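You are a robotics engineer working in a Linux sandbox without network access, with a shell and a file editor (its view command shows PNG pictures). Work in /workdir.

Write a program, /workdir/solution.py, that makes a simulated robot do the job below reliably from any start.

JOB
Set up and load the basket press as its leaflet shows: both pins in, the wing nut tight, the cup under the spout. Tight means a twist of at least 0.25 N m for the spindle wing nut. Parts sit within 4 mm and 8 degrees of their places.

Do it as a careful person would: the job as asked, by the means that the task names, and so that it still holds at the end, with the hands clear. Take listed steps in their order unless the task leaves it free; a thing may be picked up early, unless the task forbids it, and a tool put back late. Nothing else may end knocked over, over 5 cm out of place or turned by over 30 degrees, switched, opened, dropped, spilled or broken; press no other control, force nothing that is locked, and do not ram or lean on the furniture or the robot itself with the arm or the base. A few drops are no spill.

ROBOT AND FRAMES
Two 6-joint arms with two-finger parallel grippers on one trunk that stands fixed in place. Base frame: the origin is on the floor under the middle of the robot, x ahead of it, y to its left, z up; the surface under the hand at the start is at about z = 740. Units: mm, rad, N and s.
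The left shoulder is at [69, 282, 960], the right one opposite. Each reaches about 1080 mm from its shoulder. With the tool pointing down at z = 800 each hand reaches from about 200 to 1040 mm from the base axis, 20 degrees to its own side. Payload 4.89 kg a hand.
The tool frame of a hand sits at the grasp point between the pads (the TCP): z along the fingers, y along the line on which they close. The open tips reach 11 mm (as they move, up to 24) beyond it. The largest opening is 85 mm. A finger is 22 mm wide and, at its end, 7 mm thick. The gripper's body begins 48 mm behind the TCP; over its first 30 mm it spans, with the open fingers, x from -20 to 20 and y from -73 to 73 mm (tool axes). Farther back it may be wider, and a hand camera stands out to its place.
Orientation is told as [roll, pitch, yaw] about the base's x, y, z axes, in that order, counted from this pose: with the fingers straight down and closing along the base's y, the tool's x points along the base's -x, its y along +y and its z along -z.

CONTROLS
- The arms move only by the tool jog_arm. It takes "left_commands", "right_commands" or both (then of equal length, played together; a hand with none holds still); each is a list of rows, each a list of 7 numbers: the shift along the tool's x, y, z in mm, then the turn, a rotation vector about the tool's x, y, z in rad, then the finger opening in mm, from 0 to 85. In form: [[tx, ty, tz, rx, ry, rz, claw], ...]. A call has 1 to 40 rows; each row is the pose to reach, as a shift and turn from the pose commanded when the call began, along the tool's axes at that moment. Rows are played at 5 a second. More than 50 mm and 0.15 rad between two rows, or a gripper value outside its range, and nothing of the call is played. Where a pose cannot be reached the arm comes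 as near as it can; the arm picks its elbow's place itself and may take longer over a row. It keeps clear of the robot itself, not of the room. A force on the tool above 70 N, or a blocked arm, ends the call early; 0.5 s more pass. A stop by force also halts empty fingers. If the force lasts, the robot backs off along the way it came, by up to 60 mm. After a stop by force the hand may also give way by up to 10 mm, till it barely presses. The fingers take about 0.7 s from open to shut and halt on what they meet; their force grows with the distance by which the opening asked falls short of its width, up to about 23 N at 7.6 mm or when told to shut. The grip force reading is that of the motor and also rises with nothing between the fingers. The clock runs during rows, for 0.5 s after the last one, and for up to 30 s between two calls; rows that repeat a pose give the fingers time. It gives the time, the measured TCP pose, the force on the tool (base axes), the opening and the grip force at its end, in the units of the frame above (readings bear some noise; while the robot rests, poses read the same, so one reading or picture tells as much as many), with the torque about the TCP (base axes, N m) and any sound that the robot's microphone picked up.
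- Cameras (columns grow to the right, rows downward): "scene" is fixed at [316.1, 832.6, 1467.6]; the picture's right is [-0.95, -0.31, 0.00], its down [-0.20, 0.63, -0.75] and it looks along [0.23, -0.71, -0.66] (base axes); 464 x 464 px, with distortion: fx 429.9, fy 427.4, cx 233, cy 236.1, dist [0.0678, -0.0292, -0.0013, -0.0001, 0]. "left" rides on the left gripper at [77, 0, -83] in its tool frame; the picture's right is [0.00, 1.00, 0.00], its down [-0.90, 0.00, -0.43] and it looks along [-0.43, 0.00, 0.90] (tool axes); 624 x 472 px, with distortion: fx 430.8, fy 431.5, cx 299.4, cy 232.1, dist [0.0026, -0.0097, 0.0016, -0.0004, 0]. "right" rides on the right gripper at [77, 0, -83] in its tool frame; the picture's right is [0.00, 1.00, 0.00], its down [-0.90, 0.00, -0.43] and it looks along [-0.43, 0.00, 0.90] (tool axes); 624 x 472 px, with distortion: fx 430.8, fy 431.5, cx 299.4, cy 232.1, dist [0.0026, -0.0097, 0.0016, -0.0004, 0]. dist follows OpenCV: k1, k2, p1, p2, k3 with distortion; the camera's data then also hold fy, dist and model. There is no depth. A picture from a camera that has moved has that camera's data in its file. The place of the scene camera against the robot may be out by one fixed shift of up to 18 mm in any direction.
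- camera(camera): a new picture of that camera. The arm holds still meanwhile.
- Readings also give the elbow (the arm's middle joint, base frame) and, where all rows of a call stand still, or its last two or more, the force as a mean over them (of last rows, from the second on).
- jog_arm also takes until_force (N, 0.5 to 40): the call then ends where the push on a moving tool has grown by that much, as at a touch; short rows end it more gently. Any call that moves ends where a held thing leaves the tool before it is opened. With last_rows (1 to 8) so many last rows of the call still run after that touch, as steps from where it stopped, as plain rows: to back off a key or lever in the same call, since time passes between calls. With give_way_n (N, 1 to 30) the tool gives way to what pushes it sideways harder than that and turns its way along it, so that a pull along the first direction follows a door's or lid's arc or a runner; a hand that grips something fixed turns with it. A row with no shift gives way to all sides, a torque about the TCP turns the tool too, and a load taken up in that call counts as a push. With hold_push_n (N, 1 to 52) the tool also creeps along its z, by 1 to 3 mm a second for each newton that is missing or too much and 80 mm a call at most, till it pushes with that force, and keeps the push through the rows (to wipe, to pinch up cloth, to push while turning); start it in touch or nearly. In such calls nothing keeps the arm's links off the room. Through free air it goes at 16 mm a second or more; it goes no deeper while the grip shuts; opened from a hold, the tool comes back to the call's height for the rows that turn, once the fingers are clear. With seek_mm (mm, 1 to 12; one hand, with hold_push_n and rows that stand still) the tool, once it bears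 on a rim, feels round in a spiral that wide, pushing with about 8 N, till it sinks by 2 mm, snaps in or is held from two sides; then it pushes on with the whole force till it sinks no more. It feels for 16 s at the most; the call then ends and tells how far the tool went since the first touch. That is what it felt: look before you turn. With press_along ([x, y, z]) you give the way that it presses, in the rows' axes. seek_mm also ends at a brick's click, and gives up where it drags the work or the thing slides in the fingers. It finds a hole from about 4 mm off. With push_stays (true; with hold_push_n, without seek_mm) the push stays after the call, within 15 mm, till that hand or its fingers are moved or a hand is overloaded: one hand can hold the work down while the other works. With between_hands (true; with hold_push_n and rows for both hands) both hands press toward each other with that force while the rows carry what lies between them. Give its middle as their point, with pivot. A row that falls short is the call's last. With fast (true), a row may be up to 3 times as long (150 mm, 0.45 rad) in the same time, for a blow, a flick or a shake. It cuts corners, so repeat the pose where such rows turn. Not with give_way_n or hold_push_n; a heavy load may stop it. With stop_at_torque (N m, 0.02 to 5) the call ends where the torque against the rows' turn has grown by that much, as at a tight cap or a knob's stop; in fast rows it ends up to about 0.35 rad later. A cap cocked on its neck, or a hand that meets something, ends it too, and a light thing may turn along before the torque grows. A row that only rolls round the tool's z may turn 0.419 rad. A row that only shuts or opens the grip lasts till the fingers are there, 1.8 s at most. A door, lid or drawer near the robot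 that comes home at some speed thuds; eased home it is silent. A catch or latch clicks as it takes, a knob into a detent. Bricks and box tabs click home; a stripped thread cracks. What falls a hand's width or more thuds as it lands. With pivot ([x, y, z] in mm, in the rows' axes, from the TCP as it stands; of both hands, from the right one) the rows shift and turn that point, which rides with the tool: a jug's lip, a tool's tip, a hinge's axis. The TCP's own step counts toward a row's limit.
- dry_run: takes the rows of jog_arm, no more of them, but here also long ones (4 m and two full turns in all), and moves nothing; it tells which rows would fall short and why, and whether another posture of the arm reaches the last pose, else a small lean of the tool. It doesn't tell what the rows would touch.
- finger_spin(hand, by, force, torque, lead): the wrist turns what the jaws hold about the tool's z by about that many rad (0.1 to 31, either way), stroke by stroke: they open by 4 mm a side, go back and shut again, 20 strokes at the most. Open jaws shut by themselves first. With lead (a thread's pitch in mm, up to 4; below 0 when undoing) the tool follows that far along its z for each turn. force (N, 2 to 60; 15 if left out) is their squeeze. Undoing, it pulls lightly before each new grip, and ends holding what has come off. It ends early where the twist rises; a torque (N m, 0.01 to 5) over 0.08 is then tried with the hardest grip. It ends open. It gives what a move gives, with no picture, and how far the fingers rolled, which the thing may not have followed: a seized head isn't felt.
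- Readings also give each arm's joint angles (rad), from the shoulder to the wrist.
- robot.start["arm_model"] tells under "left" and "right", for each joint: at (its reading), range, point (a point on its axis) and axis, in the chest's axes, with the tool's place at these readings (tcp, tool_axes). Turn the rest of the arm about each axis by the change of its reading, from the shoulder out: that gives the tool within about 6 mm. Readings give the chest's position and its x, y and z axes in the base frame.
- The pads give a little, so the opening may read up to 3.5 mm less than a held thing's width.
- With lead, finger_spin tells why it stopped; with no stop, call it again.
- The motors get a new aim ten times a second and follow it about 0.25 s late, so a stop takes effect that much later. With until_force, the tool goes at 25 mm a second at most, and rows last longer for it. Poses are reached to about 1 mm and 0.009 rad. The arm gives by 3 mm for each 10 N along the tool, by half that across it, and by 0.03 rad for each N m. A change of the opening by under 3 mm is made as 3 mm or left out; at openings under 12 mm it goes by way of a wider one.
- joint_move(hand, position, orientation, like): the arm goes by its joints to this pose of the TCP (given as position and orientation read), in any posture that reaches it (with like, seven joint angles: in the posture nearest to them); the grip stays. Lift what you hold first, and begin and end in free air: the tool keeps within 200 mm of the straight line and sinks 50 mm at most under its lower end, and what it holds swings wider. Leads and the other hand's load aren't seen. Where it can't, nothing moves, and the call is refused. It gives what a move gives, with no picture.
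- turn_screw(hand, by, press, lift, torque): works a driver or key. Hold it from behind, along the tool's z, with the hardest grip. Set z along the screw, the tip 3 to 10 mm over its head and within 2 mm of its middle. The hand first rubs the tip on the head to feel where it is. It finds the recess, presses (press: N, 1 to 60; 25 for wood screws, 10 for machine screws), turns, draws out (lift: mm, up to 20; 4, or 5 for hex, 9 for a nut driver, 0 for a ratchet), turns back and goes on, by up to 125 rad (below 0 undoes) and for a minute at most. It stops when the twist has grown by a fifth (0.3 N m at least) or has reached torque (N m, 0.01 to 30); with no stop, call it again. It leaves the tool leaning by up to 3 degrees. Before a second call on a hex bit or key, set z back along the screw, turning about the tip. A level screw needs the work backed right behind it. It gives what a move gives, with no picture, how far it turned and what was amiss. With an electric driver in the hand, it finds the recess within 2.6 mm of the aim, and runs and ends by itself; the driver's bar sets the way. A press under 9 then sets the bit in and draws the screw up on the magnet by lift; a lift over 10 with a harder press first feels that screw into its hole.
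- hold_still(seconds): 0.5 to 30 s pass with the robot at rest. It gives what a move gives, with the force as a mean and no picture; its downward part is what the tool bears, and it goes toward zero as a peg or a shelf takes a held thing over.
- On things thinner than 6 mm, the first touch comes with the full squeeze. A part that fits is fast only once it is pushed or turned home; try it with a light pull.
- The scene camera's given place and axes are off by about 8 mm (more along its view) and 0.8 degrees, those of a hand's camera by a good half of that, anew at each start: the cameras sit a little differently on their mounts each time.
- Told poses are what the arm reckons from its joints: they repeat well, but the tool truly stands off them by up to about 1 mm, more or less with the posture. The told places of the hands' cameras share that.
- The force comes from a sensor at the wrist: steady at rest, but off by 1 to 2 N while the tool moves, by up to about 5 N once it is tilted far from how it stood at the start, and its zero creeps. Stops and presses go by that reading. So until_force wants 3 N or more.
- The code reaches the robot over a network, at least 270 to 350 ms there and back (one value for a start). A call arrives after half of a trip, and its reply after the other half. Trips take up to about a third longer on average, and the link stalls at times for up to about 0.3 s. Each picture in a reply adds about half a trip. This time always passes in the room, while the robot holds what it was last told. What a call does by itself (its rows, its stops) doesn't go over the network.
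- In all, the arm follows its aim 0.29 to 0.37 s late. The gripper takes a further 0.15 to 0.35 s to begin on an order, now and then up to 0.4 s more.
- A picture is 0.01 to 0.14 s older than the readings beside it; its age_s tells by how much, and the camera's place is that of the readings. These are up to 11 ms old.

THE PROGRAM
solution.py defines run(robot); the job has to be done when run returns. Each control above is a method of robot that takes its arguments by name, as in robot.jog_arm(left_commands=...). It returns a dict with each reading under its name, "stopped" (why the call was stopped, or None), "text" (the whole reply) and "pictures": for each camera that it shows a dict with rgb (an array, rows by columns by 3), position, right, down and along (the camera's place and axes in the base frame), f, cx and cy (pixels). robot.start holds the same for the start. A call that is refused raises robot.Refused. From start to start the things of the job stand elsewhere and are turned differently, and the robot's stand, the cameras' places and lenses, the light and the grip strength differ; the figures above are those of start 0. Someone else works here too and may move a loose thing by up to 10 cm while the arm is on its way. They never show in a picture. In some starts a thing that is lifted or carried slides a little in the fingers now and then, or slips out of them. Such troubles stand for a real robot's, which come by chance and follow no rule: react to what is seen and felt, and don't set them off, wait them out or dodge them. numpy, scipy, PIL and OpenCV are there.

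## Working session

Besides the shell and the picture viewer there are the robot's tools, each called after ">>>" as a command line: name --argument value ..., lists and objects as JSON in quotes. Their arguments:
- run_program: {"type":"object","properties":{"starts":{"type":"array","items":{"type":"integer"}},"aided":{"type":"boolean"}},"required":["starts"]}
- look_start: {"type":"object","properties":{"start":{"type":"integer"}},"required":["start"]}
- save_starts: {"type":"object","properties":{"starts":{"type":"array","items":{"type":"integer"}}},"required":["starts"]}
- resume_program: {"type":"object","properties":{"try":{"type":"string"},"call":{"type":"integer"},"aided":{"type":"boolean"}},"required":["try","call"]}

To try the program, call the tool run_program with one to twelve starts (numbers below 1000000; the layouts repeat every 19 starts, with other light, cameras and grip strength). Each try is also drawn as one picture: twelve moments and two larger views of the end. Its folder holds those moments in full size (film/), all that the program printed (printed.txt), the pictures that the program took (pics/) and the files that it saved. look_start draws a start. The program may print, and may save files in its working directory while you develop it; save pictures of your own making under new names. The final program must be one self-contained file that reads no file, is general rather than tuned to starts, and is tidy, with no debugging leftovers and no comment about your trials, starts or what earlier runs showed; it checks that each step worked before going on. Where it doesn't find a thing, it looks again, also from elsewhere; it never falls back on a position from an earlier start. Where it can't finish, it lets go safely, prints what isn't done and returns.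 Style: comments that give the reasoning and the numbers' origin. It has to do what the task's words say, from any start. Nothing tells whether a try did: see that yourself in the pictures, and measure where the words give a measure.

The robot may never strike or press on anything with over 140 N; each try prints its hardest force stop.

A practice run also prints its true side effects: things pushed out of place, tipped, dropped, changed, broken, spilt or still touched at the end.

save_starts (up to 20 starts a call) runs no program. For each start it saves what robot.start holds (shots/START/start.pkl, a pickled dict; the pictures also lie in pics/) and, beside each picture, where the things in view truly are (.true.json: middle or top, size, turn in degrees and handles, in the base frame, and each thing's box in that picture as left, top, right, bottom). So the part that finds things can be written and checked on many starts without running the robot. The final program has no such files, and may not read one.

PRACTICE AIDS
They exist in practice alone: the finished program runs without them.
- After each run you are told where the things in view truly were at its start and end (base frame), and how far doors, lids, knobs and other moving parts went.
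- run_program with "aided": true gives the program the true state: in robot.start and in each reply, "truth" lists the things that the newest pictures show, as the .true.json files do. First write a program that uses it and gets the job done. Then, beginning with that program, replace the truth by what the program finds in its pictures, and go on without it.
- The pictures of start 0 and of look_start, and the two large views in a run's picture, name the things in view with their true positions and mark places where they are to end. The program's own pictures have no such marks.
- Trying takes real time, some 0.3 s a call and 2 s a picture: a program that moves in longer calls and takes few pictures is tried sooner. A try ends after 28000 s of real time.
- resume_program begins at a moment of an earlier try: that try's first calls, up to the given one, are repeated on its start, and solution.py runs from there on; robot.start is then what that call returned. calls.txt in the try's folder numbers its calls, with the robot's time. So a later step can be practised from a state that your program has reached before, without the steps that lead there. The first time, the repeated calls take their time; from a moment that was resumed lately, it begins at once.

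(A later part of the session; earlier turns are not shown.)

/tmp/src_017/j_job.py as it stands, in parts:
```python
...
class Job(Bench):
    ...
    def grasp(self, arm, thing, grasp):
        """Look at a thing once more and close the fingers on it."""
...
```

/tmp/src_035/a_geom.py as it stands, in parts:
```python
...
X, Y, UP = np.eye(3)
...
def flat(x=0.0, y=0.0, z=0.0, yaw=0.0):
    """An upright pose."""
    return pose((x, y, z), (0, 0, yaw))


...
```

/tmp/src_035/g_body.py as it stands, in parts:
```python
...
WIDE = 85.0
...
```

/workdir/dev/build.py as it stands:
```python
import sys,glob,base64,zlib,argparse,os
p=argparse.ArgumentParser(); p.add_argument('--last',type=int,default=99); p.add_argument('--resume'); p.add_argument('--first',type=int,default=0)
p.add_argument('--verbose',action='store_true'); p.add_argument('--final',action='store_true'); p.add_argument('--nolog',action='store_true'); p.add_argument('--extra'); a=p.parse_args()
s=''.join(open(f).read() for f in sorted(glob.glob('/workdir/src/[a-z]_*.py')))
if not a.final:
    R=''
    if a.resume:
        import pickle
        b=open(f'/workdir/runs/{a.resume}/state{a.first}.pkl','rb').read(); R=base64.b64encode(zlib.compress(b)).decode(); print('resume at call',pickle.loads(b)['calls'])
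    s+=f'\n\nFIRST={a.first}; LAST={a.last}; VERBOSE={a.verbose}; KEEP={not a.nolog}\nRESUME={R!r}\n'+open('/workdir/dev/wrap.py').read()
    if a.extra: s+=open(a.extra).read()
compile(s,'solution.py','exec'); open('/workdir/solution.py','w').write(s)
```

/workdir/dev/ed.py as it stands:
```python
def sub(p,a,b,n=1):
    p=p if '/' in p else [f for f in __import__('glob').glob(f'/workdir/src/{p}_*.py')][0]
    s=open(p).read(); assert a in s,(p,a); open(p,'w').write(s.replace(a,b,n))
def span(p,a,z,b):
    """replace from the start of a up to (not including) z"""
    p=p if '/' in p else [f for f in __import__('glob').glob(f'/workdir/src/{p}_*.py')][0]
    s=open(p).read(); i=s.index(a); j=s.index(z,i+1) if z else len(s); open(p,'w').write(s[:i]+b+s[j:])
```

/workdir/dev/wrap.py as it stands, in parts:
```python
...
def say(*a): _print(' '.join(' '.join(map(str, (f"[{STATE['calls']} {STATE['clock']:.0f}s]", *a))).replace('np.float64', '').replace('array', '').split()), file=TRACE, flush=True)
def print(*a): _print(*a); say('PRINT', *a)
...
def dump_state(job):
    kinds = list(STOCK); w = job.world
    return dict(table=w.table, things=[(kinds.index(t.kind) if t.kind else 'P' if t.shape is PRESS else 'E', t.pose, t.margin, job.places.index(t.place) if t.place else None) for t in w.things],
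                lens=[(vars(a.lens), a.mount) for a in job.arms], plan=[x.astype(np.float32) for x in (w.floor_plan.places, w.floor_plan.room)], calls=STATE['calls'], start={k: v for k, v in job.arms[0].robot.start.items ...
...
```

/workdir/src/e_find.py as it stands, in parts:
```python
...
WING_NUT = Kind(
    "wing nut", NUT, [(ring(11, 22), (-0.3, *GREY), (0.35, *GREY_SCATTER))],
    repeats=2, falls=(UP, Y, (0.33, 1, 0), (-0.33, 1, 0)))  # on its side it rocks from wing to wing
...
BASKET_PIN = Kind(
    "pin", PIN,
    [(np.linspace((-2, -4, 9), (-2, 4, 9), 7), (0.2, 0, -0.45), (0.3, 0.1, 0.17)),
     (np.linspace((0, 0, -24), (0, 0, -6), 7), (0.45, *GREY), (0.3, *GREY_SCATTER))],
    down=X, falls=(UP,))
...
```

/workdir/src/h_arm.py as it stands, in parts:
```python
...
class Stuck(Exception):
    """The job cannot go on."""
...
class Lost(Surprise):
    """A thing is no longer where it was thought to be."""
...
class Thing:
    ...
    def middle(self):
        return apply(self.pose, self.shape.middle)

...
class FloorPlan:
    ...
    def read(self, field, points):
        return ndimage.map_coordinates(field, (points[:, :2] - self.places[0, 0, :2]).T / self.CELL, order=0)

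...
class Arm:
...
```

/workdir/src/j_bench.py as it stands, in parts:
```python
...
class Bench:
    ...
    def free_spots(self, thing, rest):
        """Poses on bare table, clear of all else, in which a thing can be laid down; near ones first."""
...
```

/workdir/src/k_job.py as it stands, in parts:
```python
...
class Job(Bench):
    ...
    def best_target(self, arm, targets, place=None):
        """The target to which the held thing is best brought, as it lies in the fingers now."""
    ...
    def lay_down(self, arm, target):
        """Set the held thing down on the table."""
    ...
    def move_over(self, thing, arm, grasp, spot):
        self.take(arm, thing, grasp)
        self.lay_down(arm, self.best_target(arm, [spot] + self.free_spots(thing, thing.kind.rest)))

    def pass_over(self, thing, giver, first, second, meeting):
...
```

```bash
cd /workdir && cat dev/x_drops.py | head -70; cat dev/x_drop.py | head -30; cat dev/ends.py
```

```text
# dev only: drop parts in awkward places and record views of the result
def _run(robot):
    job = Job(robot); w = job.world; rng = np.random.default_rng(int(abs(robot.start['left_position'][0]) * 10))
    _sweep, _round, refs = job.sweep_table, job.look_round, []
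    job.sweep_table = lambda *a: (lambda v: (refs.extend(v), v)[1])(_sweep(*a))
    job.look_round = lambda *a: (lambda v: (refs.extend(v), v)[1])(_round(*a))
    _look = Arm.look
    def look(arm):
        v = _look(arm); v.call = STATE['calls']; return v
    Arm.look = look
    job.survey(); job.sweep_table, job.look_round = _sweep, _round
    kinds = list(STOCK); CASES = []
    for k, t in enumerate(w.things): t.first, t.id = t.pose.copy(), k
    first = [(kinds.index(t.kind), t.pose, t.id) for t in w.things if t.kind]
    halves = rng.random() < 0.6
    if halves:
        for pl in job.places[:2]: job.fill(pl)
    order = [BASKET_PIN, PRESS_BLOCK, WING_NUT, BASKET_PIN, HALF_MOON, THRUST_PLATE, PRESS_BLOCK, MUST_CUP, HALF_MOON, MASH_BAG] + ([] if halves else [BLACK_HALF])
    used = []
    for kind in order:
        try:
            thing = next(t for t in w.things if t.kind is kind and t not in used and not t.place); used.append(thing)
            place = next(p for p in job.places if p.kind is kind)
            holds = usable(itertools.product(job.arms, GRASPS[kind]), lambda arm, g: taking_cost(arm, thing, g))
            if not holds: continue
            _, arm, g = holds[0]
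            job.take(arm, thing, g)
            for _ in range(300):
                if rng.random() < 0.4:
                    p = apply(w.press.pose, (rng.uniform(-160, 100), rng.uniform(-120, 120), 0))
                else:
                    o = rng.choice([t for t in w.things if t.kind and t is not thing and not t.place]); p = o.middle + rng.normal(size=3) * 18
                p[2] = w.table + rng.uniform(70, 120)
                T = pose(p, rng.normal(size=3) * (0.3, 0.3, 0)) @ flat(yaw=rng.uniform(0, 6.28)) @ pose(turn=turn_of(kind.rest)) @ pose(-kind.shape.middle)
                tool = T @ inv(arm.hold)
                if arm.room(tool, WIDE, [thing]) > 16 and strain(arm, tool) < 0.3 and w.clearance(moved(T, thing.balls()), [thing]) > 16: break
            arm.travel(tool); arm.held = None; arm.grip(WIDE); w.things.remove(thing)
            spot = np.array([*p[:2], w.table]); pairs = []
            with job.wary():
                near = sorted((v for v in refs if v.shows(spot[None], w.bulk())[0]), key=lambda v: np.linalg.norm(v.project(spot[None])[0] - v.centre) + 150 * (refs.index(v) > 11))[:4]
                seen = []
                for v in sorted(near, key=refs.index):
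                    a = next(a for a in job.arms if a.lens is v.lens)
                    for u in job.visit(a, v.pose @ inv(a.mount @ a.lens.offset)): pairs.append((v.call, u.call)); seen += TRUTH.get('now', [])
                key = kind.name.split()[-1] if 'hooped' not in kind.name else kind.name.split()[0]
                c = [t for t in seen if key in t['name'] and 'pin block' not in t['name'] and 'leaflet' not in t['name'] and t['name'] not in ('star nut', 'finial nut', 'filter plate')
                     and not any(o.kind is kind and np.linalg.norm(o.middle - t['centre']) < 12 for o in w.things)]
                if not c: say('NOT SEEN', kind.name); continue
                t = min(c, key=lambda t: np.linalg.norm(t['centre'] - spot)); mid = np.array(t['centre'], float)
                close = job.look_at(mid + rng.normal(size=3) * 4, 230, 3)
            CASES.append(dict(kind=kinds.index(kind), spot=spot, truth=t, pairs=pairs, close=[v.call for v in close], state=dump_state(job), ids=[o.id for o in w.things], first=first, all=seen))
            CASES[-1]['state'].pop('plan')
            say('CASE', kind.name, t['centre'], t['yaw'], t['tilt'], len(pairs), len(close))
            thing.pose = shifted(kind.rest, mid - apply(kind.rest, kind.shape.middle)); thing.margin = 15; w.things.append(thing)
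            pickle.dump(CASES, open('cases.pkl', 'wb'))
        except (Trouble, StopIteration) as e:
            say('trouble', kind.name, e)
            for a in job.arms:
                if a.held: a.held = None; a.grip(WIDE)
            if isinstance(e, Surprise) and thing in w.things: thing.margin = 15
    _print(len(CASES), 'cases')

_real_fill = Job.fill
RNG = []
def x_fill(job, place):
    k = job.places.index(place); w = job.world; L, R = job.arms
    if not RNG: RNG.append(np.random.default_rng(int(abs(L.lens.offset[0, 3]) * 1e5)))
    rng = RNG[0]; loaded = w.press.pose[1, 3] > 80
    if k == 0:
        try:
            job.park(L); R.travel(flat(760, -150, 1050) @ TOOL_DOWN, WIDE)
            e, f = R.kinematics.chain(R.joints)[:2]
            for T in (L.aimed((e + 3 * f) / 4, 480, -1.3, 1.0), L.aimed((e + 3 * f) / 4, 520, -1.0, 0.7)):
                try: L.travel(T, WIDE); L.look(); say('ARMPIC')
                except Trouble as t: say('no armpic', t)
            job.park(L)
            for rows in ([[0, 0, 10, 0, 0, 0, 85]], [[-200, 0, 0, 0, 0, 0, 85], [-600, 0, 0, 0, 0, 0, 85]], [[0, 0, 0, 1.3, 0, 0, 85]], [[0, 0, 0, -1.3, 0, 0, 85]]):
                r = R.robot.r.dry_run(right_commands=rows); STATE['calls'] += 1; LOG.append(('camera0', {}, {})); say('DRY', r)
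        except Trouble as t: say('x', t)
        # drag test
        try:
            b = min((t for t in w.things if t.kind is HALF_MOON), key=lambda t: -t.middle[0])
            top = apply(b.pose, (24, 0, 14))
            opts = [(a.room(shifted(T, 3 * UP), 0) + a.room(shifted(T, (-30, 0, 3)), 0), a, T) for a in job.arms for h in (-0.6, -0.3, 0, 0.3, 0.6) for f in (0, np.pi)
                    for T in [flat(*top, h) @ TOOL_DOWN @ pose(turn=(0, -0.85, 0)) @ pose((-11, 0, -24.7)) @ flat(yaw=f)] if (T[0, 2] > 0)] or \
                   [(a.room(shifted(T, 3 * UP), 0) + a.room(shifted(T, (-30, 0, 3)), 0), a, T) for a in job.arms for h in (-0.6, -0.3, 0, 0.3, 0.6) for f in (0, np.pi)
                    for T in [flat(*top, h) @ TOOL_DOWN @ pose(turn=(0, 0.85, 0)) @ pose((11, 0, -24.7)) @ flat(yaw=f)]]
            c, a, T = max(opts, key=lambda o: o[0]); say('DRAG', c, a.side, b.middle, brief(T), T[:3, 2])
            job.park(a.other); a.travel(shifted(T, 50 * UP), 0); a.look(); say(truth_of(b))
            say(a.line(shifted(T, -5 * UP), step=4, until_force=4), a.tool[:3, 3] - T[:3, 3], a.force)
            a.send(steps(a.aim, shifted(a.aim, (-30, 0, 0)), 5), hold_push_n=6, press_along=a.downward()); say(a.tool[:3, 3] - T[:3, 3], a.force)
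# true end errors of the parts, from aided logs
import pickle,glob,sys,re,numpy as np
def ends(run):
    tr=open(run+'/trace.txt').read()
    m=re.findall(r'calibrate \d+ sup \S+ \[\s*(\S+)\s+(\S+)\s+\S+\s*\] \[\s*\S+\s+\S+\s+(\S+?)\s*\]',tr)
    if not m: return None
    px,py,yaw=map(float,m[-1]); px,py=round(px/5)*5,round(py/5)*5; yaw=round(yaw/90)*90
    start,log=pickle.load(open(run+'/log.pkl','rb')); last={}
    c,s=np.cos(np.radians(yaw)),np.sin(np.radians(yaw))
    for name,k,rep in log:
        if name!='camera': continue
        for t in rep.get('truth') or []:
            d=np.array(t['centre'])-(px,py,0); d=np.array([c*d[0]+s*d[1],-s*d[0]+c*d[1],d[2]])
            for key,z in(('mash bag',832),('half-moon',865)):
                if key in t['name'] and abs(d[2]-z)<4 and np.hypot(*d[:2])<45:
                    sg=np.sign(d[0]); last[key,sg]=(sg*d[0]-26,sg*d[1],(t['yaw']-yaw+90+90)%180-90,d[2]-z,t['tilt'])
    return last
if __name__=='__main__':
    A={}
    for pat in sys.argv[1:]:
        for run in sorted(glob.glob(f'/workdir/runs/{pat}*')):
            try: e=ends(run)
            except Exception as x: continue
            if e:
                print(run[-11:],' | '.join(f"{k[0][:4]}{'+' if k[1]>0 else '-'} {v[0]:3.0f} {v[1]:3.0f} {v[2]:3.0f}deg" for k,v in sorted(e.items(),reverse=True)))
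                for k,v in e.items(): A.setdefault(k,[]).append(v)
    for k,v in A.items(): print(k,np.mean(v,0).round(1),np.std(v,0).round(1))
```

```bash
cd /workdir && nproc; for d in runs/035_*; do echo $d $(stat -c %y $d/state0.pkl | cut -c12-19) $(stat -c %y $d/calls.txt | cut -c12-19) $(tail -1 $d/trace.txt | cut -c1-60); done
```

```text
2
runs/035_start111 06:08:47 00:00:00 [381 957s] end, real 1216s cpu 112s ['VmHWM:\t 266832 kB\n']
runs/035_start112 06:08:57 00:00:00 [477 1181s] end, real 1423s cpu 131s ['VmHWM:\t 265256 kB\n'
runs/035_start113 06:10:40 00:00:00 [375 1358s] end, real 1576s cpu 280s ['VmHWM:\t 289936 kB\n'
runs/035_start114 06:08:40 00:00:00 [915 2896s] end, real 2777s cpu 323s ['VmHWM:\t 278396 kB\n'
runs/035_start115 06:06:57 00:00:00 [117 390s] end, real 675s cpu 114s ['VmHWM:\t 277628 kB\n']
runs/035_start116 06:07:27 00:00:00 [730 2168s] end, real 2282s cpu 215s ['VmHWM:\t 275548 kB\n'
runs/035_start117 06:07:20 00:00:00 [380 949s] end, real 1232s cpu 115s ['VmHWM:\t 266032 kB\n']
runs/035_start118 06:08:20 00:00:00 [504 1354s] end, real 1620s cpu 147s ['VmHWM:\t 276732 kB\n'
runs/035_start119 06:06:04 00:00:00 [475 1195s] end, real 1396s cpu 131s ['VmHWM:\t 276196 kB\n'
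runs/035_start120 06:09:54 00:00:00 [419 1068s] end, real 1321s cpu 129s ['VmHWM:\t 288396 kB\n'
runs/035_start121 06:09:02 00:00:00 [421 1122s] end, real 1347s cpu 138s ['VmHWM:\t 277748 kB\n'
runs/035_start122 06:09:06 00:00:00 [436 1129s] end, real 1379s cpu 135s ['VmHWM:\t 276824 kB\n'
```

```bash
cd /workdir; for s in 112 116 120 121 122; do echo "--- $s"; grep "PRINT\|False\|choose.*\(drag\|move_over\|make_way\|pass_over\)\|slide \(left\|right\)" runs/035_start$s/trace.txt | cut -c1-150 | head -32; done; python dev/leant.py 035 | tail -5
```

```text
--- 112
[86 271s] seat silver-hooped half False (0.0s)
[96 290s] seat silver-hooped half False (0.0s)
[104 306s] seat silver-hooped half False (0.0s)
[106 310s] PRINT silver-hooped half: the silver-hooped half does not go into its place
[145 420s] choose first pin: move_over at [ 634. -226. 748.] left w14 cost 0.05 lean 8 G [-20.76 0. 8.03] [ 0. 80. 0.] (9.1s)
[173 504s] PRINT first pin: the pin has swung in the fingers
[200 566s] choose second pin: move_over at [741. -26. 747.] left w14 cost 1.04 lean 24 G [-22.96 0. 15.65] [ 96.86 0. 151.72] (4.2s)
[477 1181s] PRINT The press is set up and loaded.
--- 116
[112 337s] choose second pin: move_over at [797. 295. 747.] left w14 cost 0.00 lean 0 G [-19.22 0. 10. ] [ 0. 90. 0.] (3.9s)
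[132 396s] PRINT second pin: the pin needs another grasp
[132 396s] choose second pin: move_over at [530. 237. 746.] left w14 cost 0.00 lean 2 G [-19.22 0. 10. ] [ 0. 90. 0.] (7.4s)
[148 445s] choose second pin: move_over at [530. 240. 747.] right w14 cost 0.18 lean 20 G [-21.49 0. 14.33] [ 0. 110. 0.] (6.0s)
[208 614s] slide left shift [-2.63 -3. -0. ] lean 0 (0.3s)
[234 683s] slide right shift [-0.97 3.89 -0. ] lean 0 (0.1s)
[237 688s] choose back board: drag at [ 979. -187. 747.] right [-34.64 -20. 0. ] (3.1s)
[245 720s] slide right shift [-34.64 -20. 0. ] lean 22 (0.1s)
[276 802s] choose front board: drag at [1045. 39. 747.] left [-141.42 141.42 0. ] (1.4s)
[283 837s] slide left shift [-141.42 141.42 0. ] lean 45 (0.1s)
[298 873s] choose front board: move_over at [904. 180. 747.] left w48 cost 0.00 lean 0 G [ 25. -22. 23.57] [127.28 127.28 0. ] (1.8s)
[317 935s] choose front board: move_over at [890. 160. 747.] left w48 cost 0.00 lean 0 G [ 25. -22. 23.57] [127.28 127.28 0. ] (2.0s)
[336 998s] choose front board: move_over at [890. 160. 747.] left w48 cost 0.00 lean 0 G [ 25. -22. 23.57] [127.28 127.28 0. ] (2.2s)
[355 1060s] choose front board: move_over at [890. 160. 747.] left w48 cost 0.00 lean 0 G [ 25. -22. 23.57] [127.28 127.28 0. ] (2.5s)
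[374 1124s] choose front board: move_over at [890. 160. 747.] left w48 cost 0.00 lean 0 G [ 25. -22. 23.57] [127.28 127.28 0. ] (2.4s)
[393 1188s] choose front board: move_over at [890. 160. 747.] left w48 cost 0.00 lean 0 G [ 25. -22. 23.57] [127.28 127.28 0. ] (2.6s)
[412 1252s] choose front board: move_over at [890. 160. 747.] left w48 cost 0.00 lean 0 G [ 25. -22. 23.57] [127.28 127.28 0. ] (2.1s)
[431 1315s] choose front board: move_over at [890. 160. 747.] left w48 cost 0.00 lean 0 G [ 25. -22. 23.57] [127.28 127.28 0. ] (2.2s)
[450 1377s] choose front board: move_over at [890. 160. 747.] left w48 cost 0.00 lean 0 G [ 25. -22. 23.57] [127.28 127.28 0. ] (2.1s)
[456 1402s] PRINT front board: the fingers met something on the way to the half-moon board
[479 1486s] choose front board: drag at [950. 177. 747.] left [-40. 0. 0.] (2.7s)
[488 1529s] slide left shift [-40. 0. 0.] lean 15 (0.1s)
[503 1565s] choose front board: move_over at [909. 177. 747.] left w48 cost 0.07 lean 12 G [25. 20.35 25.38] [-120.95 -120.95 -12.71] (1.4s)
[522 1629s] choose front board: move_over at [890. 160. 747.] left w48 cost 0.00 lean 0 G [ 25. -22. 23.57] [ 127.28 -127.28 0. ] (3.0s)
[730 2168s] PRINT The press is set up and loaded.
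--- 120
[122 361s] choose second pin: move_over at [ 680. -109. 746.] left w49.5 cost 0.87 lean 24 G [-20.19 4.71 -7. ] [79. 51.3 51.3] (3.1s)
[182 528s] slide left shift [-4.38 -2.4 -0. ] lean 0 (0.1s)
[188 544s] slide left shift [-2.6 2.72 -0. ] lean 0 (0.1s)
[419 1068s] PRINT The press is set up and loaded.
--- 121
[78 257s] PRINT silver-hooped half: the silver-hooped half is not between the pads
[140 444s] choose second pin: move_over at [ 705. -344. 747.] right w14 cost 0.05 lean 10 G [-20.76 0. 11.97] [ 0. 100. 0.] (3.5s)
[421 1122s] PRINT The press is set up and loaded.
--- 122
[91 282s] choose first pin: move_over at [711. -60. 747.] left w14 cost 0.00 lean 0 G [-19.22 0. 10. ] [ 0. 90. 0.] (10.2s)
[129 397s] choose second pin: move_over at [ 757. -294. 747.] right w14 cost 0.05 lean 10 G [-20.76 0. 11.97] [ 0. 100. 0.] (3.3s)
[172 510s] PRINT back mash bag: the fingers met something on the way to the mash bag
[212 625s] slide left shift [-2.35 4.06 -0. ] lean 0 (0.1s)
[436 1129s] PRINT The press is set up and loaded.
35_start118 least (10.7, 126, 54)
35_start119 least (-43.4, 317, 54)
35_start120 least (3.7, 118, 54)
35_start121 least (15.9, 153, 49)
35_start122 least (13.1, 143, 49)
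```

```bash
cd /workdir && cat dev/leant.py; grep -v "\] fit\|\] find\|\] climb" runs/035_start112/trace.txt | cut -c1-200 | awk '/===== 0/{p=1} /===== 3/{p=0} p' | grep -v "see_again" | head -70
```

```text
exec(open('/workdir/dev/L.py').read())
for pat in sys.argv[1:]:
  for run in sorted(glob.glob(f'/workdir/runs/{pat}*')):
    if not os.path.exists(run+'/log.pkl'): continue
    s,L=pickle.load(open(run+'/log.pkl','rb'))
    if 'left' not in s.get('arm_model',{}): continue
    st=sorted(glob.glob(run+'/state*.pkl'))
    if not st: continue
    S=pickle.load(open(st[0],'rb')); E=[T for k,T,m,p in S['things'] if k=='E']
    r=_R(); r.start=s; w=World(740.); arms={k:Arm(r,k,w) for k in('left','right')}
    hard=None; least=(99,)
    for i,(n,k,rep) in enumerate(L,1):
        if not rep or n=='camera': continue
        ks=[f'{a} {rep[a]}' for a in rep if 'leant' in a or 'thud' in a or 'sound' in a or 'heard' in a or ('hardest' in a and rep[a]!=hard)]
        hard=rep.get('hardest press of base, trunk or arm so far')
        a=arms['left' if 'left_commands' in k else 'right']; a.note(rep); b=np.vstack(a.kinematics.balls(a.joints))
        d=np.min([EASEL.distance(apply(inv(T),b[:,:3]))-b[:,3] for T in E],0); j=d.argmin()
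        if d[j]<least[0]: least=(round(float(d[j]),1),i,int(b[j,3]))
        if ks: print('  ',run[-11:],i,ks,a.side,a.told[:3,3],a.joints,'ball',b[j],round(d[j],1))
    print(run[-11:],'least',least)
[51 176s] ===== 0 black-hooped half real 448s
[51 176s] choose black-hooped half: bring at [610. 220. 776.] left w7.5 cost 1.15 lean 36 G [51.1 24.91 83.47] [124.46 -90.43 40.44] (2.5s)
[58 197s] see_hold [610.07 220.21 867.4 ] slide [ 0.72 -0.67 -0.46] [-0.97 -0.42 -1.65] (0.2s)
[58 197s] take opening 7.3 squeeze 27.7 force [-0.7 -2.3 -0.1] (0.6s)
[60 202s] see_hold [661.72 60.02 989.53] slide [ 0.99 -0.46 -0.23] [-1.36 -0.43 -1.67] (0.2s)
[63 210s] see_hold [661.9 59.87 849.48] slide [ 1.17 -0.51 -0.07] [-1.38 -0.46 -1.78] (0.2s)
[65 215s] jog_arm left 7 {'until_force': 4} [685.5 85.3 888.6] F [0.9 0.6 1.7] T [ 0.05 0.16 -0.1 ] op 7.3 27.7 stopped in row 7 (left hand): the force on the tool changed by as much
[65 215s] touch_down 0.83 force [0.9 0.6 1.7] (0.0s)
[65 215s] seat black-hooped half True (0.0s)
[69 221s] measure black-hooped half [-1.02 -0.26 0. ] [-0.04 0.04 -0.33] err 1.1mm 0.3deg (0.3s)
[69 221s] sits black-hooped half True (0.3s)
[70 223s] ===== 1 silver-hooped half real 494s
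[70 223s] choose silver-hooped half: bring at [381. 24. 776.] left w7.5 cost 1.15 lean 36 G [55.99 9.88 83.47] [ -87.21 -120.03 -28.33] (3.1s)
[78 248s] see_hold [381.33 24.99 866.03] slide [ 0.26 0.87 -0.14] [ 0.09 -0.12 1.4 ] (0.1s)
[78 248s] take opening 7.3 squeeze 28.0 force [ 0.5 3.8 -1.3] (0.4s)
[81 259s] see_hold [605.11 62.34 989.62] slide [-0.52 -0.16 -1.38] [-1.05 -2.36 0.69] (0.2s)
[84 267s] see_hold [604.88 60.86 849.39] slide [-1.17 -0.47 -1.84] [-1.49 -2.05 0.76] (0.1s)
[86 271s] jog_arm left 3 {'until_force': 5} [575.4 47.8 894.5] F [ 1.5 1.1 -0.1] T [-0.1 0.22 -0.14] op 6.7 28.0 stopped in row 3 (left hand): the force on the tool changed by as much
[86 271s] seat silver-hooped half False (0.0s)
[89 275s] see_hold [605.21 60.33 989.53] slide [-1.12 -0.43 -1.92] [-1.43 -2.45 0.85] (0.1s)
[92 283s] see_hold [605.5 60.14 849.95] slide [-1.34 -0.49 -2.05] [-1.47 -2.26 0.66] (0.1s)
[96 290s] jog_arm left 5 {'until_force': 4} [579.7 46.5 893.7] F [1.7 0.8 0.9] T [-0.09 0.17 -0.13] op 6.7 27.6 stopped in row 3 (left hand): the force on the tool changed by as much
[96 290s] touch_down 5.83 force [1.7 0.8 0.9] (0.0s)
[96 290s] seat silver-hooped half False (0.0s)
[99 294s] see_hold [604.31 63.88 988.76] slide [-1.33 -0.73 -2.46] [-1.08 -3.65 -0.61] (0.1s)
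[102 302s] see_hold [605.21 61.39 849.54] slide [-1.26 -0.57 -2.58] [-1.12 -4.25 -1.27] (0.1s)
[104 306s] jog_arm left 3 {'until_force': 5} [574.9 47.5 893.9] F [1.4 0.5 0.3] T [-0.02 0.18 -0.11] op 6.7 27.9 stopped in row 3 (left hand): the force on the tool changed by as much
[104 306s] seat silver-hooped half False (0.0s)
[106 310s] PRINT silver-hooped half: the silver-hooped half does not go into its place
[108 317s] see_hold [ 289.5 -160.51 858.11] slide [-1.33 -0.74 -2.96] [-1.22 -5.34 -1.65] (0.1s)
[110 323s] jog_arm left 9 {'until_force': 4} [ 319.3 -147.4 828.3] F [-2.1 1.2 -0.1] T [-0.2 -0.28 -0.18] op 6.7 28.1 stopped in row 5 (left hand): the force on the tool changed by as much
[110 323s] touch_down 6.52 force [-2.1 1.2 -0.1] (0.0s)
[112 327s] put_aside (0.3s)
[124 371s] review [608.68 60.29 838.3 ] (1.7s)
[124 371s] choose silver-hooped half: bring at [ 290. -160. 776.] left w7.5 cost 1.09 lean 36 G [56.3 -7.9 83.47] [-106.65 -106.65 -34.65] (2.5s)
[131 390s] see_hold [ 287.08 -155.86 866.88] slide [ 0.24 0.91 -0.12] [ 1.16 -0.25 1.72] (0.1s)
[131 390s] take opening 8.7 squeeze 27.9 force [-2. 2.5 -0.8] (0.4s)
[133 397s] see_hold [605.92 58.92 989.09] slide [0.69 0.78 0.32] [ 1.54 -0.11 2.09] (0.1s)
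[136 406s] see_hold [605.82 60.06 849.97] slide [0.63 0.55 0.24] [ 1.52 -0.2 1.95] (0.1s)
[140 412s] jog_arm left 5 {'until_force': 4} [579.4 67.5 888.7] F [ 0.6 -1.1 1.4] T [ 0.22 0.09 -0.05] op 8.7 27.6 stopped in row 5 (left hand): the force on the tool changed by as much
[140 412s] touch_down 0.24 force [ 0.6 -1.1 1.4] (0.0s)
[140 412s] seat silver-hooped half True (0.0s)
[144 418s] measure silver-hooped half [-0.06 0.63 0.01] [-0.05 -0.04 -0.4 ] err 0.5mm 0.4deg (0.3s)
[144 418s] sits silver-hooped half True (0.3s)
[145 420s] ===== 2 first pin real 684s
[145 420s] choose first pin: move_over at [ 634. -226. 748.] left w14 cost 0.05 lean 8 G [-20.76 0. 8.03] [ 0. 80. 0.] (9.1s)
[154 451s] see_hold [ 634.48 -225.75 837.49] slide [ 0.14 -0.15 0.49] [-0.02 0.49 -0.1 ] ERR [1.5 1.2 0.5] TRUE [633.0, -227.0, 837.0] yaw 21.0 tilt 90 (0.1s)
[154 451s] take opening 14.0 squeeze 26.9 force [-0.1 0.6 -0.4] (0.5s)
[156 456s] see_hold [409.92 -40.27 825.68] slide [ 0.55 -0.62 0.84] [ 0.06 0.47 -0.14] ERR [-0.1 -0.3 -0.3] TRUE [410.0, -40.0, 826.0] yaw 90.0 tilt 90 (0.1s)
[158 463s] jog_arm left 9 {'until_force': 4} [424.9 -39.8 767.7] F [0.4 1.1 1.7] T [-0.2 0.04 -0.02] op 14.0 28.2 stopped in row 9 (left hand): the force on the tool changed by as much
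[158 463s] touch_down -0.59 force [0.4 1.1 1.7] (0.0s)
[160 466s] choose first pin: bring at [410. -40. 747.] right w14 cost 0.33 lean 27 G [-21.52 0. 16.07] [153.48 0. 94.05] (0.7s)
[170 494s] see_hold [409.84 -36.08 837.49] slide [ 0.17 -0.92 -0.5 ] [ 0.35 -2.03 0.3 ] ERR [-0.2 0.9 0.5] TRUE [410.0, -37.0, 837.0] yaw 88.0 tilt 90 (0.1s)
[170 494s] take opening 14.0 squeeze 27.7 force [-0.9 0.1 -1.4] (0.6s)
[172 502s] see_hold [637.4 -16.77 978.73] slide [ 1.63 -0.41 -0.05] [-0.65 -9.06 1.88] ERR [ 2.4 -1.8 -1.3] TRUE [635.0, -15.0, 980.0] yaw -160.0 tilt 1 (0.1s)
[173 504s] PRINT first pin: the pin has swung in the fingers
[175 509s] see_hold [410.47 1.11 824.23] slide [0.66 0.2 0.72] [-1. -4.49 2.01] ERR [0.5 0.1 0.2] TRUE [410.0, 1.0, 824.0] yaw 177.0 tilt 84 (0.1s)
[177 516s] jog_arm right 9 {'until_force': 4} [410.3 22.5 769.1] F [-0.4 1.6 0.3] T [-0.18 -0.02 0.01] op 13.7 28.0 stopped in row 9 (right hand): the force on the tool changed by as muc
[177 516s] touch_down -0.49 force [-0.4 1.6 0.3] (0.0s)
[179 520s] put_aside (0.2s)
[179 520s] choose first pin: bring at [410. 0. 747.] right w14 cost 0.18 lean 20 G [-21.49 0. 14.33] [147.45 0. 103.24] (0.7s)
[188 536s] see_hold [410.42 0.65 836.45] slide [0.88 0.62 0.36] [-0.31 -0.89 0.32] ERR [0.4 0.7 0.5] TRUE [410.0, 0.0, 836.0] yaw 179.0 tilt 90 (0.1s)
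[188 536s] take opening 13.7 squeeze 27.9 force [-0.3 0.6 -1.1] (0.3s)
[190 542s] see_hold [635.74 -17.99 979.96] slide [1.06 0.53 0.41] [-0.26 -1.37 1.05] ERR [ 0.7 0. -0. ] TRUE [635.0, -18.0, 980.0] yaw -163.0 tilt 1 (0.1s)
[190 542s] measure black-hooped half [-1.23 0.34 0.03] [-0.07 0.06 -0.75] err 1.2mm 0.8deg (0.2s)
[190 542s] measure silver-hooped half [0.13 0.49 0.03] [-0.06 -0.08 -0.46] err 0.3mm 0.5deg (0.3s)
[193 548s] see_hold [636.29 -17.19 897.33] slide [0.64 0.31 0.06] [-0.23 -1.59 1.1 ] ERR [ 1.3 -0.2 -0.7] TRUE [635.0, -17.0, 898.0] yaw -162.0 tilt 1 (0.1s)
[193 548s] measure black-hooped half [ 0.07 -0.42 0.09] [-0.05 0.04 0.51] err 0.2mm 0.5deg (0.3s)
[193 548s] measure silver-hooped half [ 0.12 0.64 -0.02] [-0.07 -0.12 -0.44] err 0.5mm 0.5deg (0.3s)
[195 558s] jog_arm right 34 {'until_force': 7} [651. -33.1 880.9] F [-0.5 -2.4 1.5] T [ 0.08 -0.1 -0.23] op 13.7 27.9 stopped in row 32 (right hand): the force on the tool changed by as mu
```

```bash
cd /workdir && python - <<'E'
exec(open('/workdir/dev/ed.py').read())
sub('k','''        self.lay_down(arm, self.best_target(arm, [spot] + self.free_spots(thing, thing.kind.rest)))
''','''        self.lay_down(arm, self.best_target(arm, [spot]))
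''')
E
cat > dev/x_inject.py <<'E'

# dev only: let go of carried parts at random, to exercise the recovery
_RNG = []; _take0, _send0, _fill0, _aim0 = Job.take, Arm.send, Job.fill, Job.aim_beside_twin; _N = {}; _T0 = _time.time()
def x_take(job, arm, thing, grasp):
    if not _RNG: _RNG.append(np.random.default_rng(int(abs(arm.lens.offset[0, 3]) * 1e5)))
    _take0(job, arm, thing, grasp)
    rng = _RNG[0]
    arm.drop_at = int(rng.integers(0, 9) * (rng.random() < 0.6)) if rng.random() < (P_DROP if not _N.get('step') else 0.1) else None
def x_send(arm, poses, opening=None, **o):
    k = getattr(arm, 'drop_at', None); poses = list(poses)
    if k is None or not arm.held or len(poses) < 6: return _send0(arm, poses, opening, **o)
    arm.drop_at = None; k = min(k, len(poses) - 5); _N['step'] = 1
    if k: _send0(arm, poses[:k])
    thing, arm.held = arm.held, None; at = thing.middle.round()
    _send0(arm, poses[k:k + 4] if k else [arm.aim] * 3, min(WIDE, arm.grasp.width + 6)); _send0(arm, [arm.aim] * 2, 0)
    say('INJECTED', thing.kind.name, k, at)
    raise Lost(thing, f"the {thing.kind.name} was dropped on purpose")
class TimeUp(BaseException): pass
_choose0 = Job.choose
def x_choose(job, place):
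    if _time.time() - _T0 > LIMIT: raise Stuck('TIME UP')
    try: return _choose0(job, place)
    except Surprise:
        _N['no'] = _N.get('no', 0) + 1
        pickle.dump(dump_state(job), open(f"nograsp{STATE['calls']}.pkl", 'wb'))
        if _N['no'] > 1: raise Stuck('no grasp, twice')
        raise
def x_fill(job, place):
    _N.clear()
    try: _fill0(job, place)
    except Stuck as e:
        if place.kind not in (BASKET_PIN, WING_NUT) or 'TIME' in str(e): raise
        print('FAILED', place.name, e)
def x_aim(job, place, again):
    _aim0(job, place, again)
    if place.name == 'back board' and _RNG[0].random() < 0.5:
        place.variants = [place.variants[0] @ flat(yaw=_RNG[0].choice([-0.19, 0.19]))]; say('TURNED on purpose')
Job.take, Arm.send, Job.fill, Job.choose, Job.aim_beside_twin = x_take, x_send, x_fill, x_choose, x_aim
P_DROP, LIMIT = 0.55, 3000
E
python dev/build.py --extra dev/x_inject.py && python dev/fake.py 2>&1 | tail -3; head -20 dev/fake.py
```

```text
    job=Job(Fake(int(sys.argv[1])))
                     ~~~~~~~~^^^
IndexError: list index out of range
# a kinematic stand-in for the robot, to catch plain mistakes before a run
import pickle,sys,glob,numpy as np
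from scipy.spatial.transform import Rotation as Rot
exec(''.join(open(f).read() for f in sorted(glob.glob('/workdir/src/[a-z]_*.py'))))
class Fake:
    Refused=RuntimeError
    def __init__(s,n):
        s.start=pickle.load(open(f'/workdir/shots/{n}/start.pkl','rb')); s.r=dict(s.start); s.r['stopped']=None
        w=World(740); s.a={k:Arm(s,k,w) for k in('left','right')}; s.rows=0; s.T={k:a.told for k,a in s.a.items()}
    def jog_arm(s,**k):
        for side in s.a:
            if side+'_commands' in k:
                a=s.a[side]; prev=np.eye(4); rows=k[side+'_commands']; assert len(rows)<=40
                for r in rows:
                    D=pose(r[:3],r[3:6]); d,an=gap(prev,D); assert d<=50 and an<=0.15,(d,an); prev=D; s.rows+=1
                T=s.T[side]=s.T[side]@D; q=a.kinematics.solve(T,0)
                s.r[side+'_position']=T[:3,3]; s.r[side+'_orientation']=Rot.from_matrix((T@TOOL_DOWN)[:3,:3]).as_euler('xyz'); s.r[side+'_joint angles']=np.insert(q,2,0); s.r[side+'_opening']=r[6]
                print(side,len(rows),T[:3,3].round(),q.round(2))
        return s.r
    def camera(s,camera): return s.start
```

```bash
cd /workdir && head -c 600 solution.py && grep -n "P_DROP\|LIMIT" solution.py | head && wc -l solution.py && cat dev/x_inject.py && ps aux --sort=-%mem | head -5
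```

```text
import contextlib
import copy
import functools
import heapq
import itertools

import cv2
import numpy as np
from scipy import ndimage
from scipy.spatial.distance import cdist
from scipy.spatial.transform import Rotation

# --------------------------------------------------------------------------------------
# Poses: 4 x 4 matrices, mm and rad.
# --------------------------------------------------------------------------------------
X, Y, UP = np.eye(3)
TOOL_DOWN = np.diag([-1.0, 1.0, -1.0, 1.0])  # the tool's axes at roll = pitch = yaw = 0


def pose(position=(0, 0, 0), turn=(0, 0, 0)):
    ""2782:    arm.drop_at = int(rng.integers(0, 9) * (rng.random() < 0.6)) if rng.random() < (P_DROP if not _N.get('step') else 0.1) else None
2795:    if _time.time() - _T0 > LIMIT: raise Stuck('TIME UP')
2813:P_DROP, LIMIT = 0.55, 3000
2813 solution.py

# dev only: let go of carried parts at random, to exercise the recovery
_RNG = []; _take0, _send0, _fill0, _aim0 = Job.take, Arm.send, Job.fill, Job.aim_beside_twin; _N = {}; _T0 = _time.time()
def x_take(job, arm, thing, grasp):
    if not _RNG: _RNG.append(np.random.default_rng(int(abs(arm.lens.offset[0, 3]) * 1e5)))
    _take0(job, arm, thing, grasp)
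    rng = _RNG[0]
    arm.drop_at = int(rng.integers(0, 9) * (rng.random() < 0.6)) if rng.random() < (P_DROP if not _N.get('step') else 0.1) else None
def x_send(arm, poses, opening=None, **o):
    k = getattr(arm, 'drop_at', None); poses = list(poses)
    if k is None or not arm.held or len(poses) < 6: return _send0(arm, poses, opening, **o)
    arm.drop_at = None; k = min(k, len(poses) - 5); _N['step'] = 1
    if k: _send0(arm, poses[:k])
    thing, arm.held = arm.held, None; at = thing.middle.round()
    _send0(arm, poses[k:k + 4] if k else [arm.aim] * 3, min(WIDE, arm.grasp.width + 6)); _send0(arm, [arm.aim] * 2, 0)
    say('INJECTED', thing.kind.name, k, at)
    raise Lost(thing, f"the {thing.kind.name} was dropped on purpose")
class TimeUp(BaseException): pass
_choose0 = Job.choose
def x_choose(job, place):
    if _time.time() - _T0 > LIMIT: raise Stuck('TIME UP')
    try: return _choose0(job, place)
    except Surprise:
        _N['no'] = _N.get('no', 0) + 1
        pickle.dump(dump_state(job), open(f"nograsp{STATE['calls']}.pkl", 'wb'))
        if _N['no'] > 1: raise Stuck('no grasp, twice')
        raise
def x_fill(job, place):
    _N.clear()
    try: _fill0(job, place)
    except Stuck as e:
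        if place.kind not in (BASKET_PIN, WING_NUT) or 'TIME' in str(e): raise
        print('FAILED', place.name, e)
def x_aim(job, place, again):
    _aim0(job, place, again)
    if place.name == 'back board' and _RNG[0].random() < 0.5:
        place.variants = [place.variants[0] @ flat(yaw=_RNG[0].choice([-0.19, 0.19]))]; say('TURNED on purpose')
Job.take, Arm.send, Job.fill, Job.choose, Job.aim_beside_twin = x_take, x_send, x_fill, x_choose, x_aim
P_DROP, LIMIT = 0.55, 3000
USER       PID %CPU %MEM    VSZ   RSS TTY      STAT START   TIME COMMAND
root         1  0.4  0.3  69220 15408 ?        S<Ll Dec27   3:40 /process_api --firecracker-init --addr 0.0.0.0:2024 --max-ws-buffer-size 32768 --block-local-connections --log-vsock-port 5002 --control-vsock-port 5001 --listen-vsock-port 2024 --tcp-readiness-only --auth-required
agent    18306  0.0  0.1   7112  4188 ?        R    07:01   0:00 ps aux --sort=-%mem
agent      445  0.0  0.0   6088  3580 ?        Ss   Dec27   0:01 bash /dev/fd/3
```

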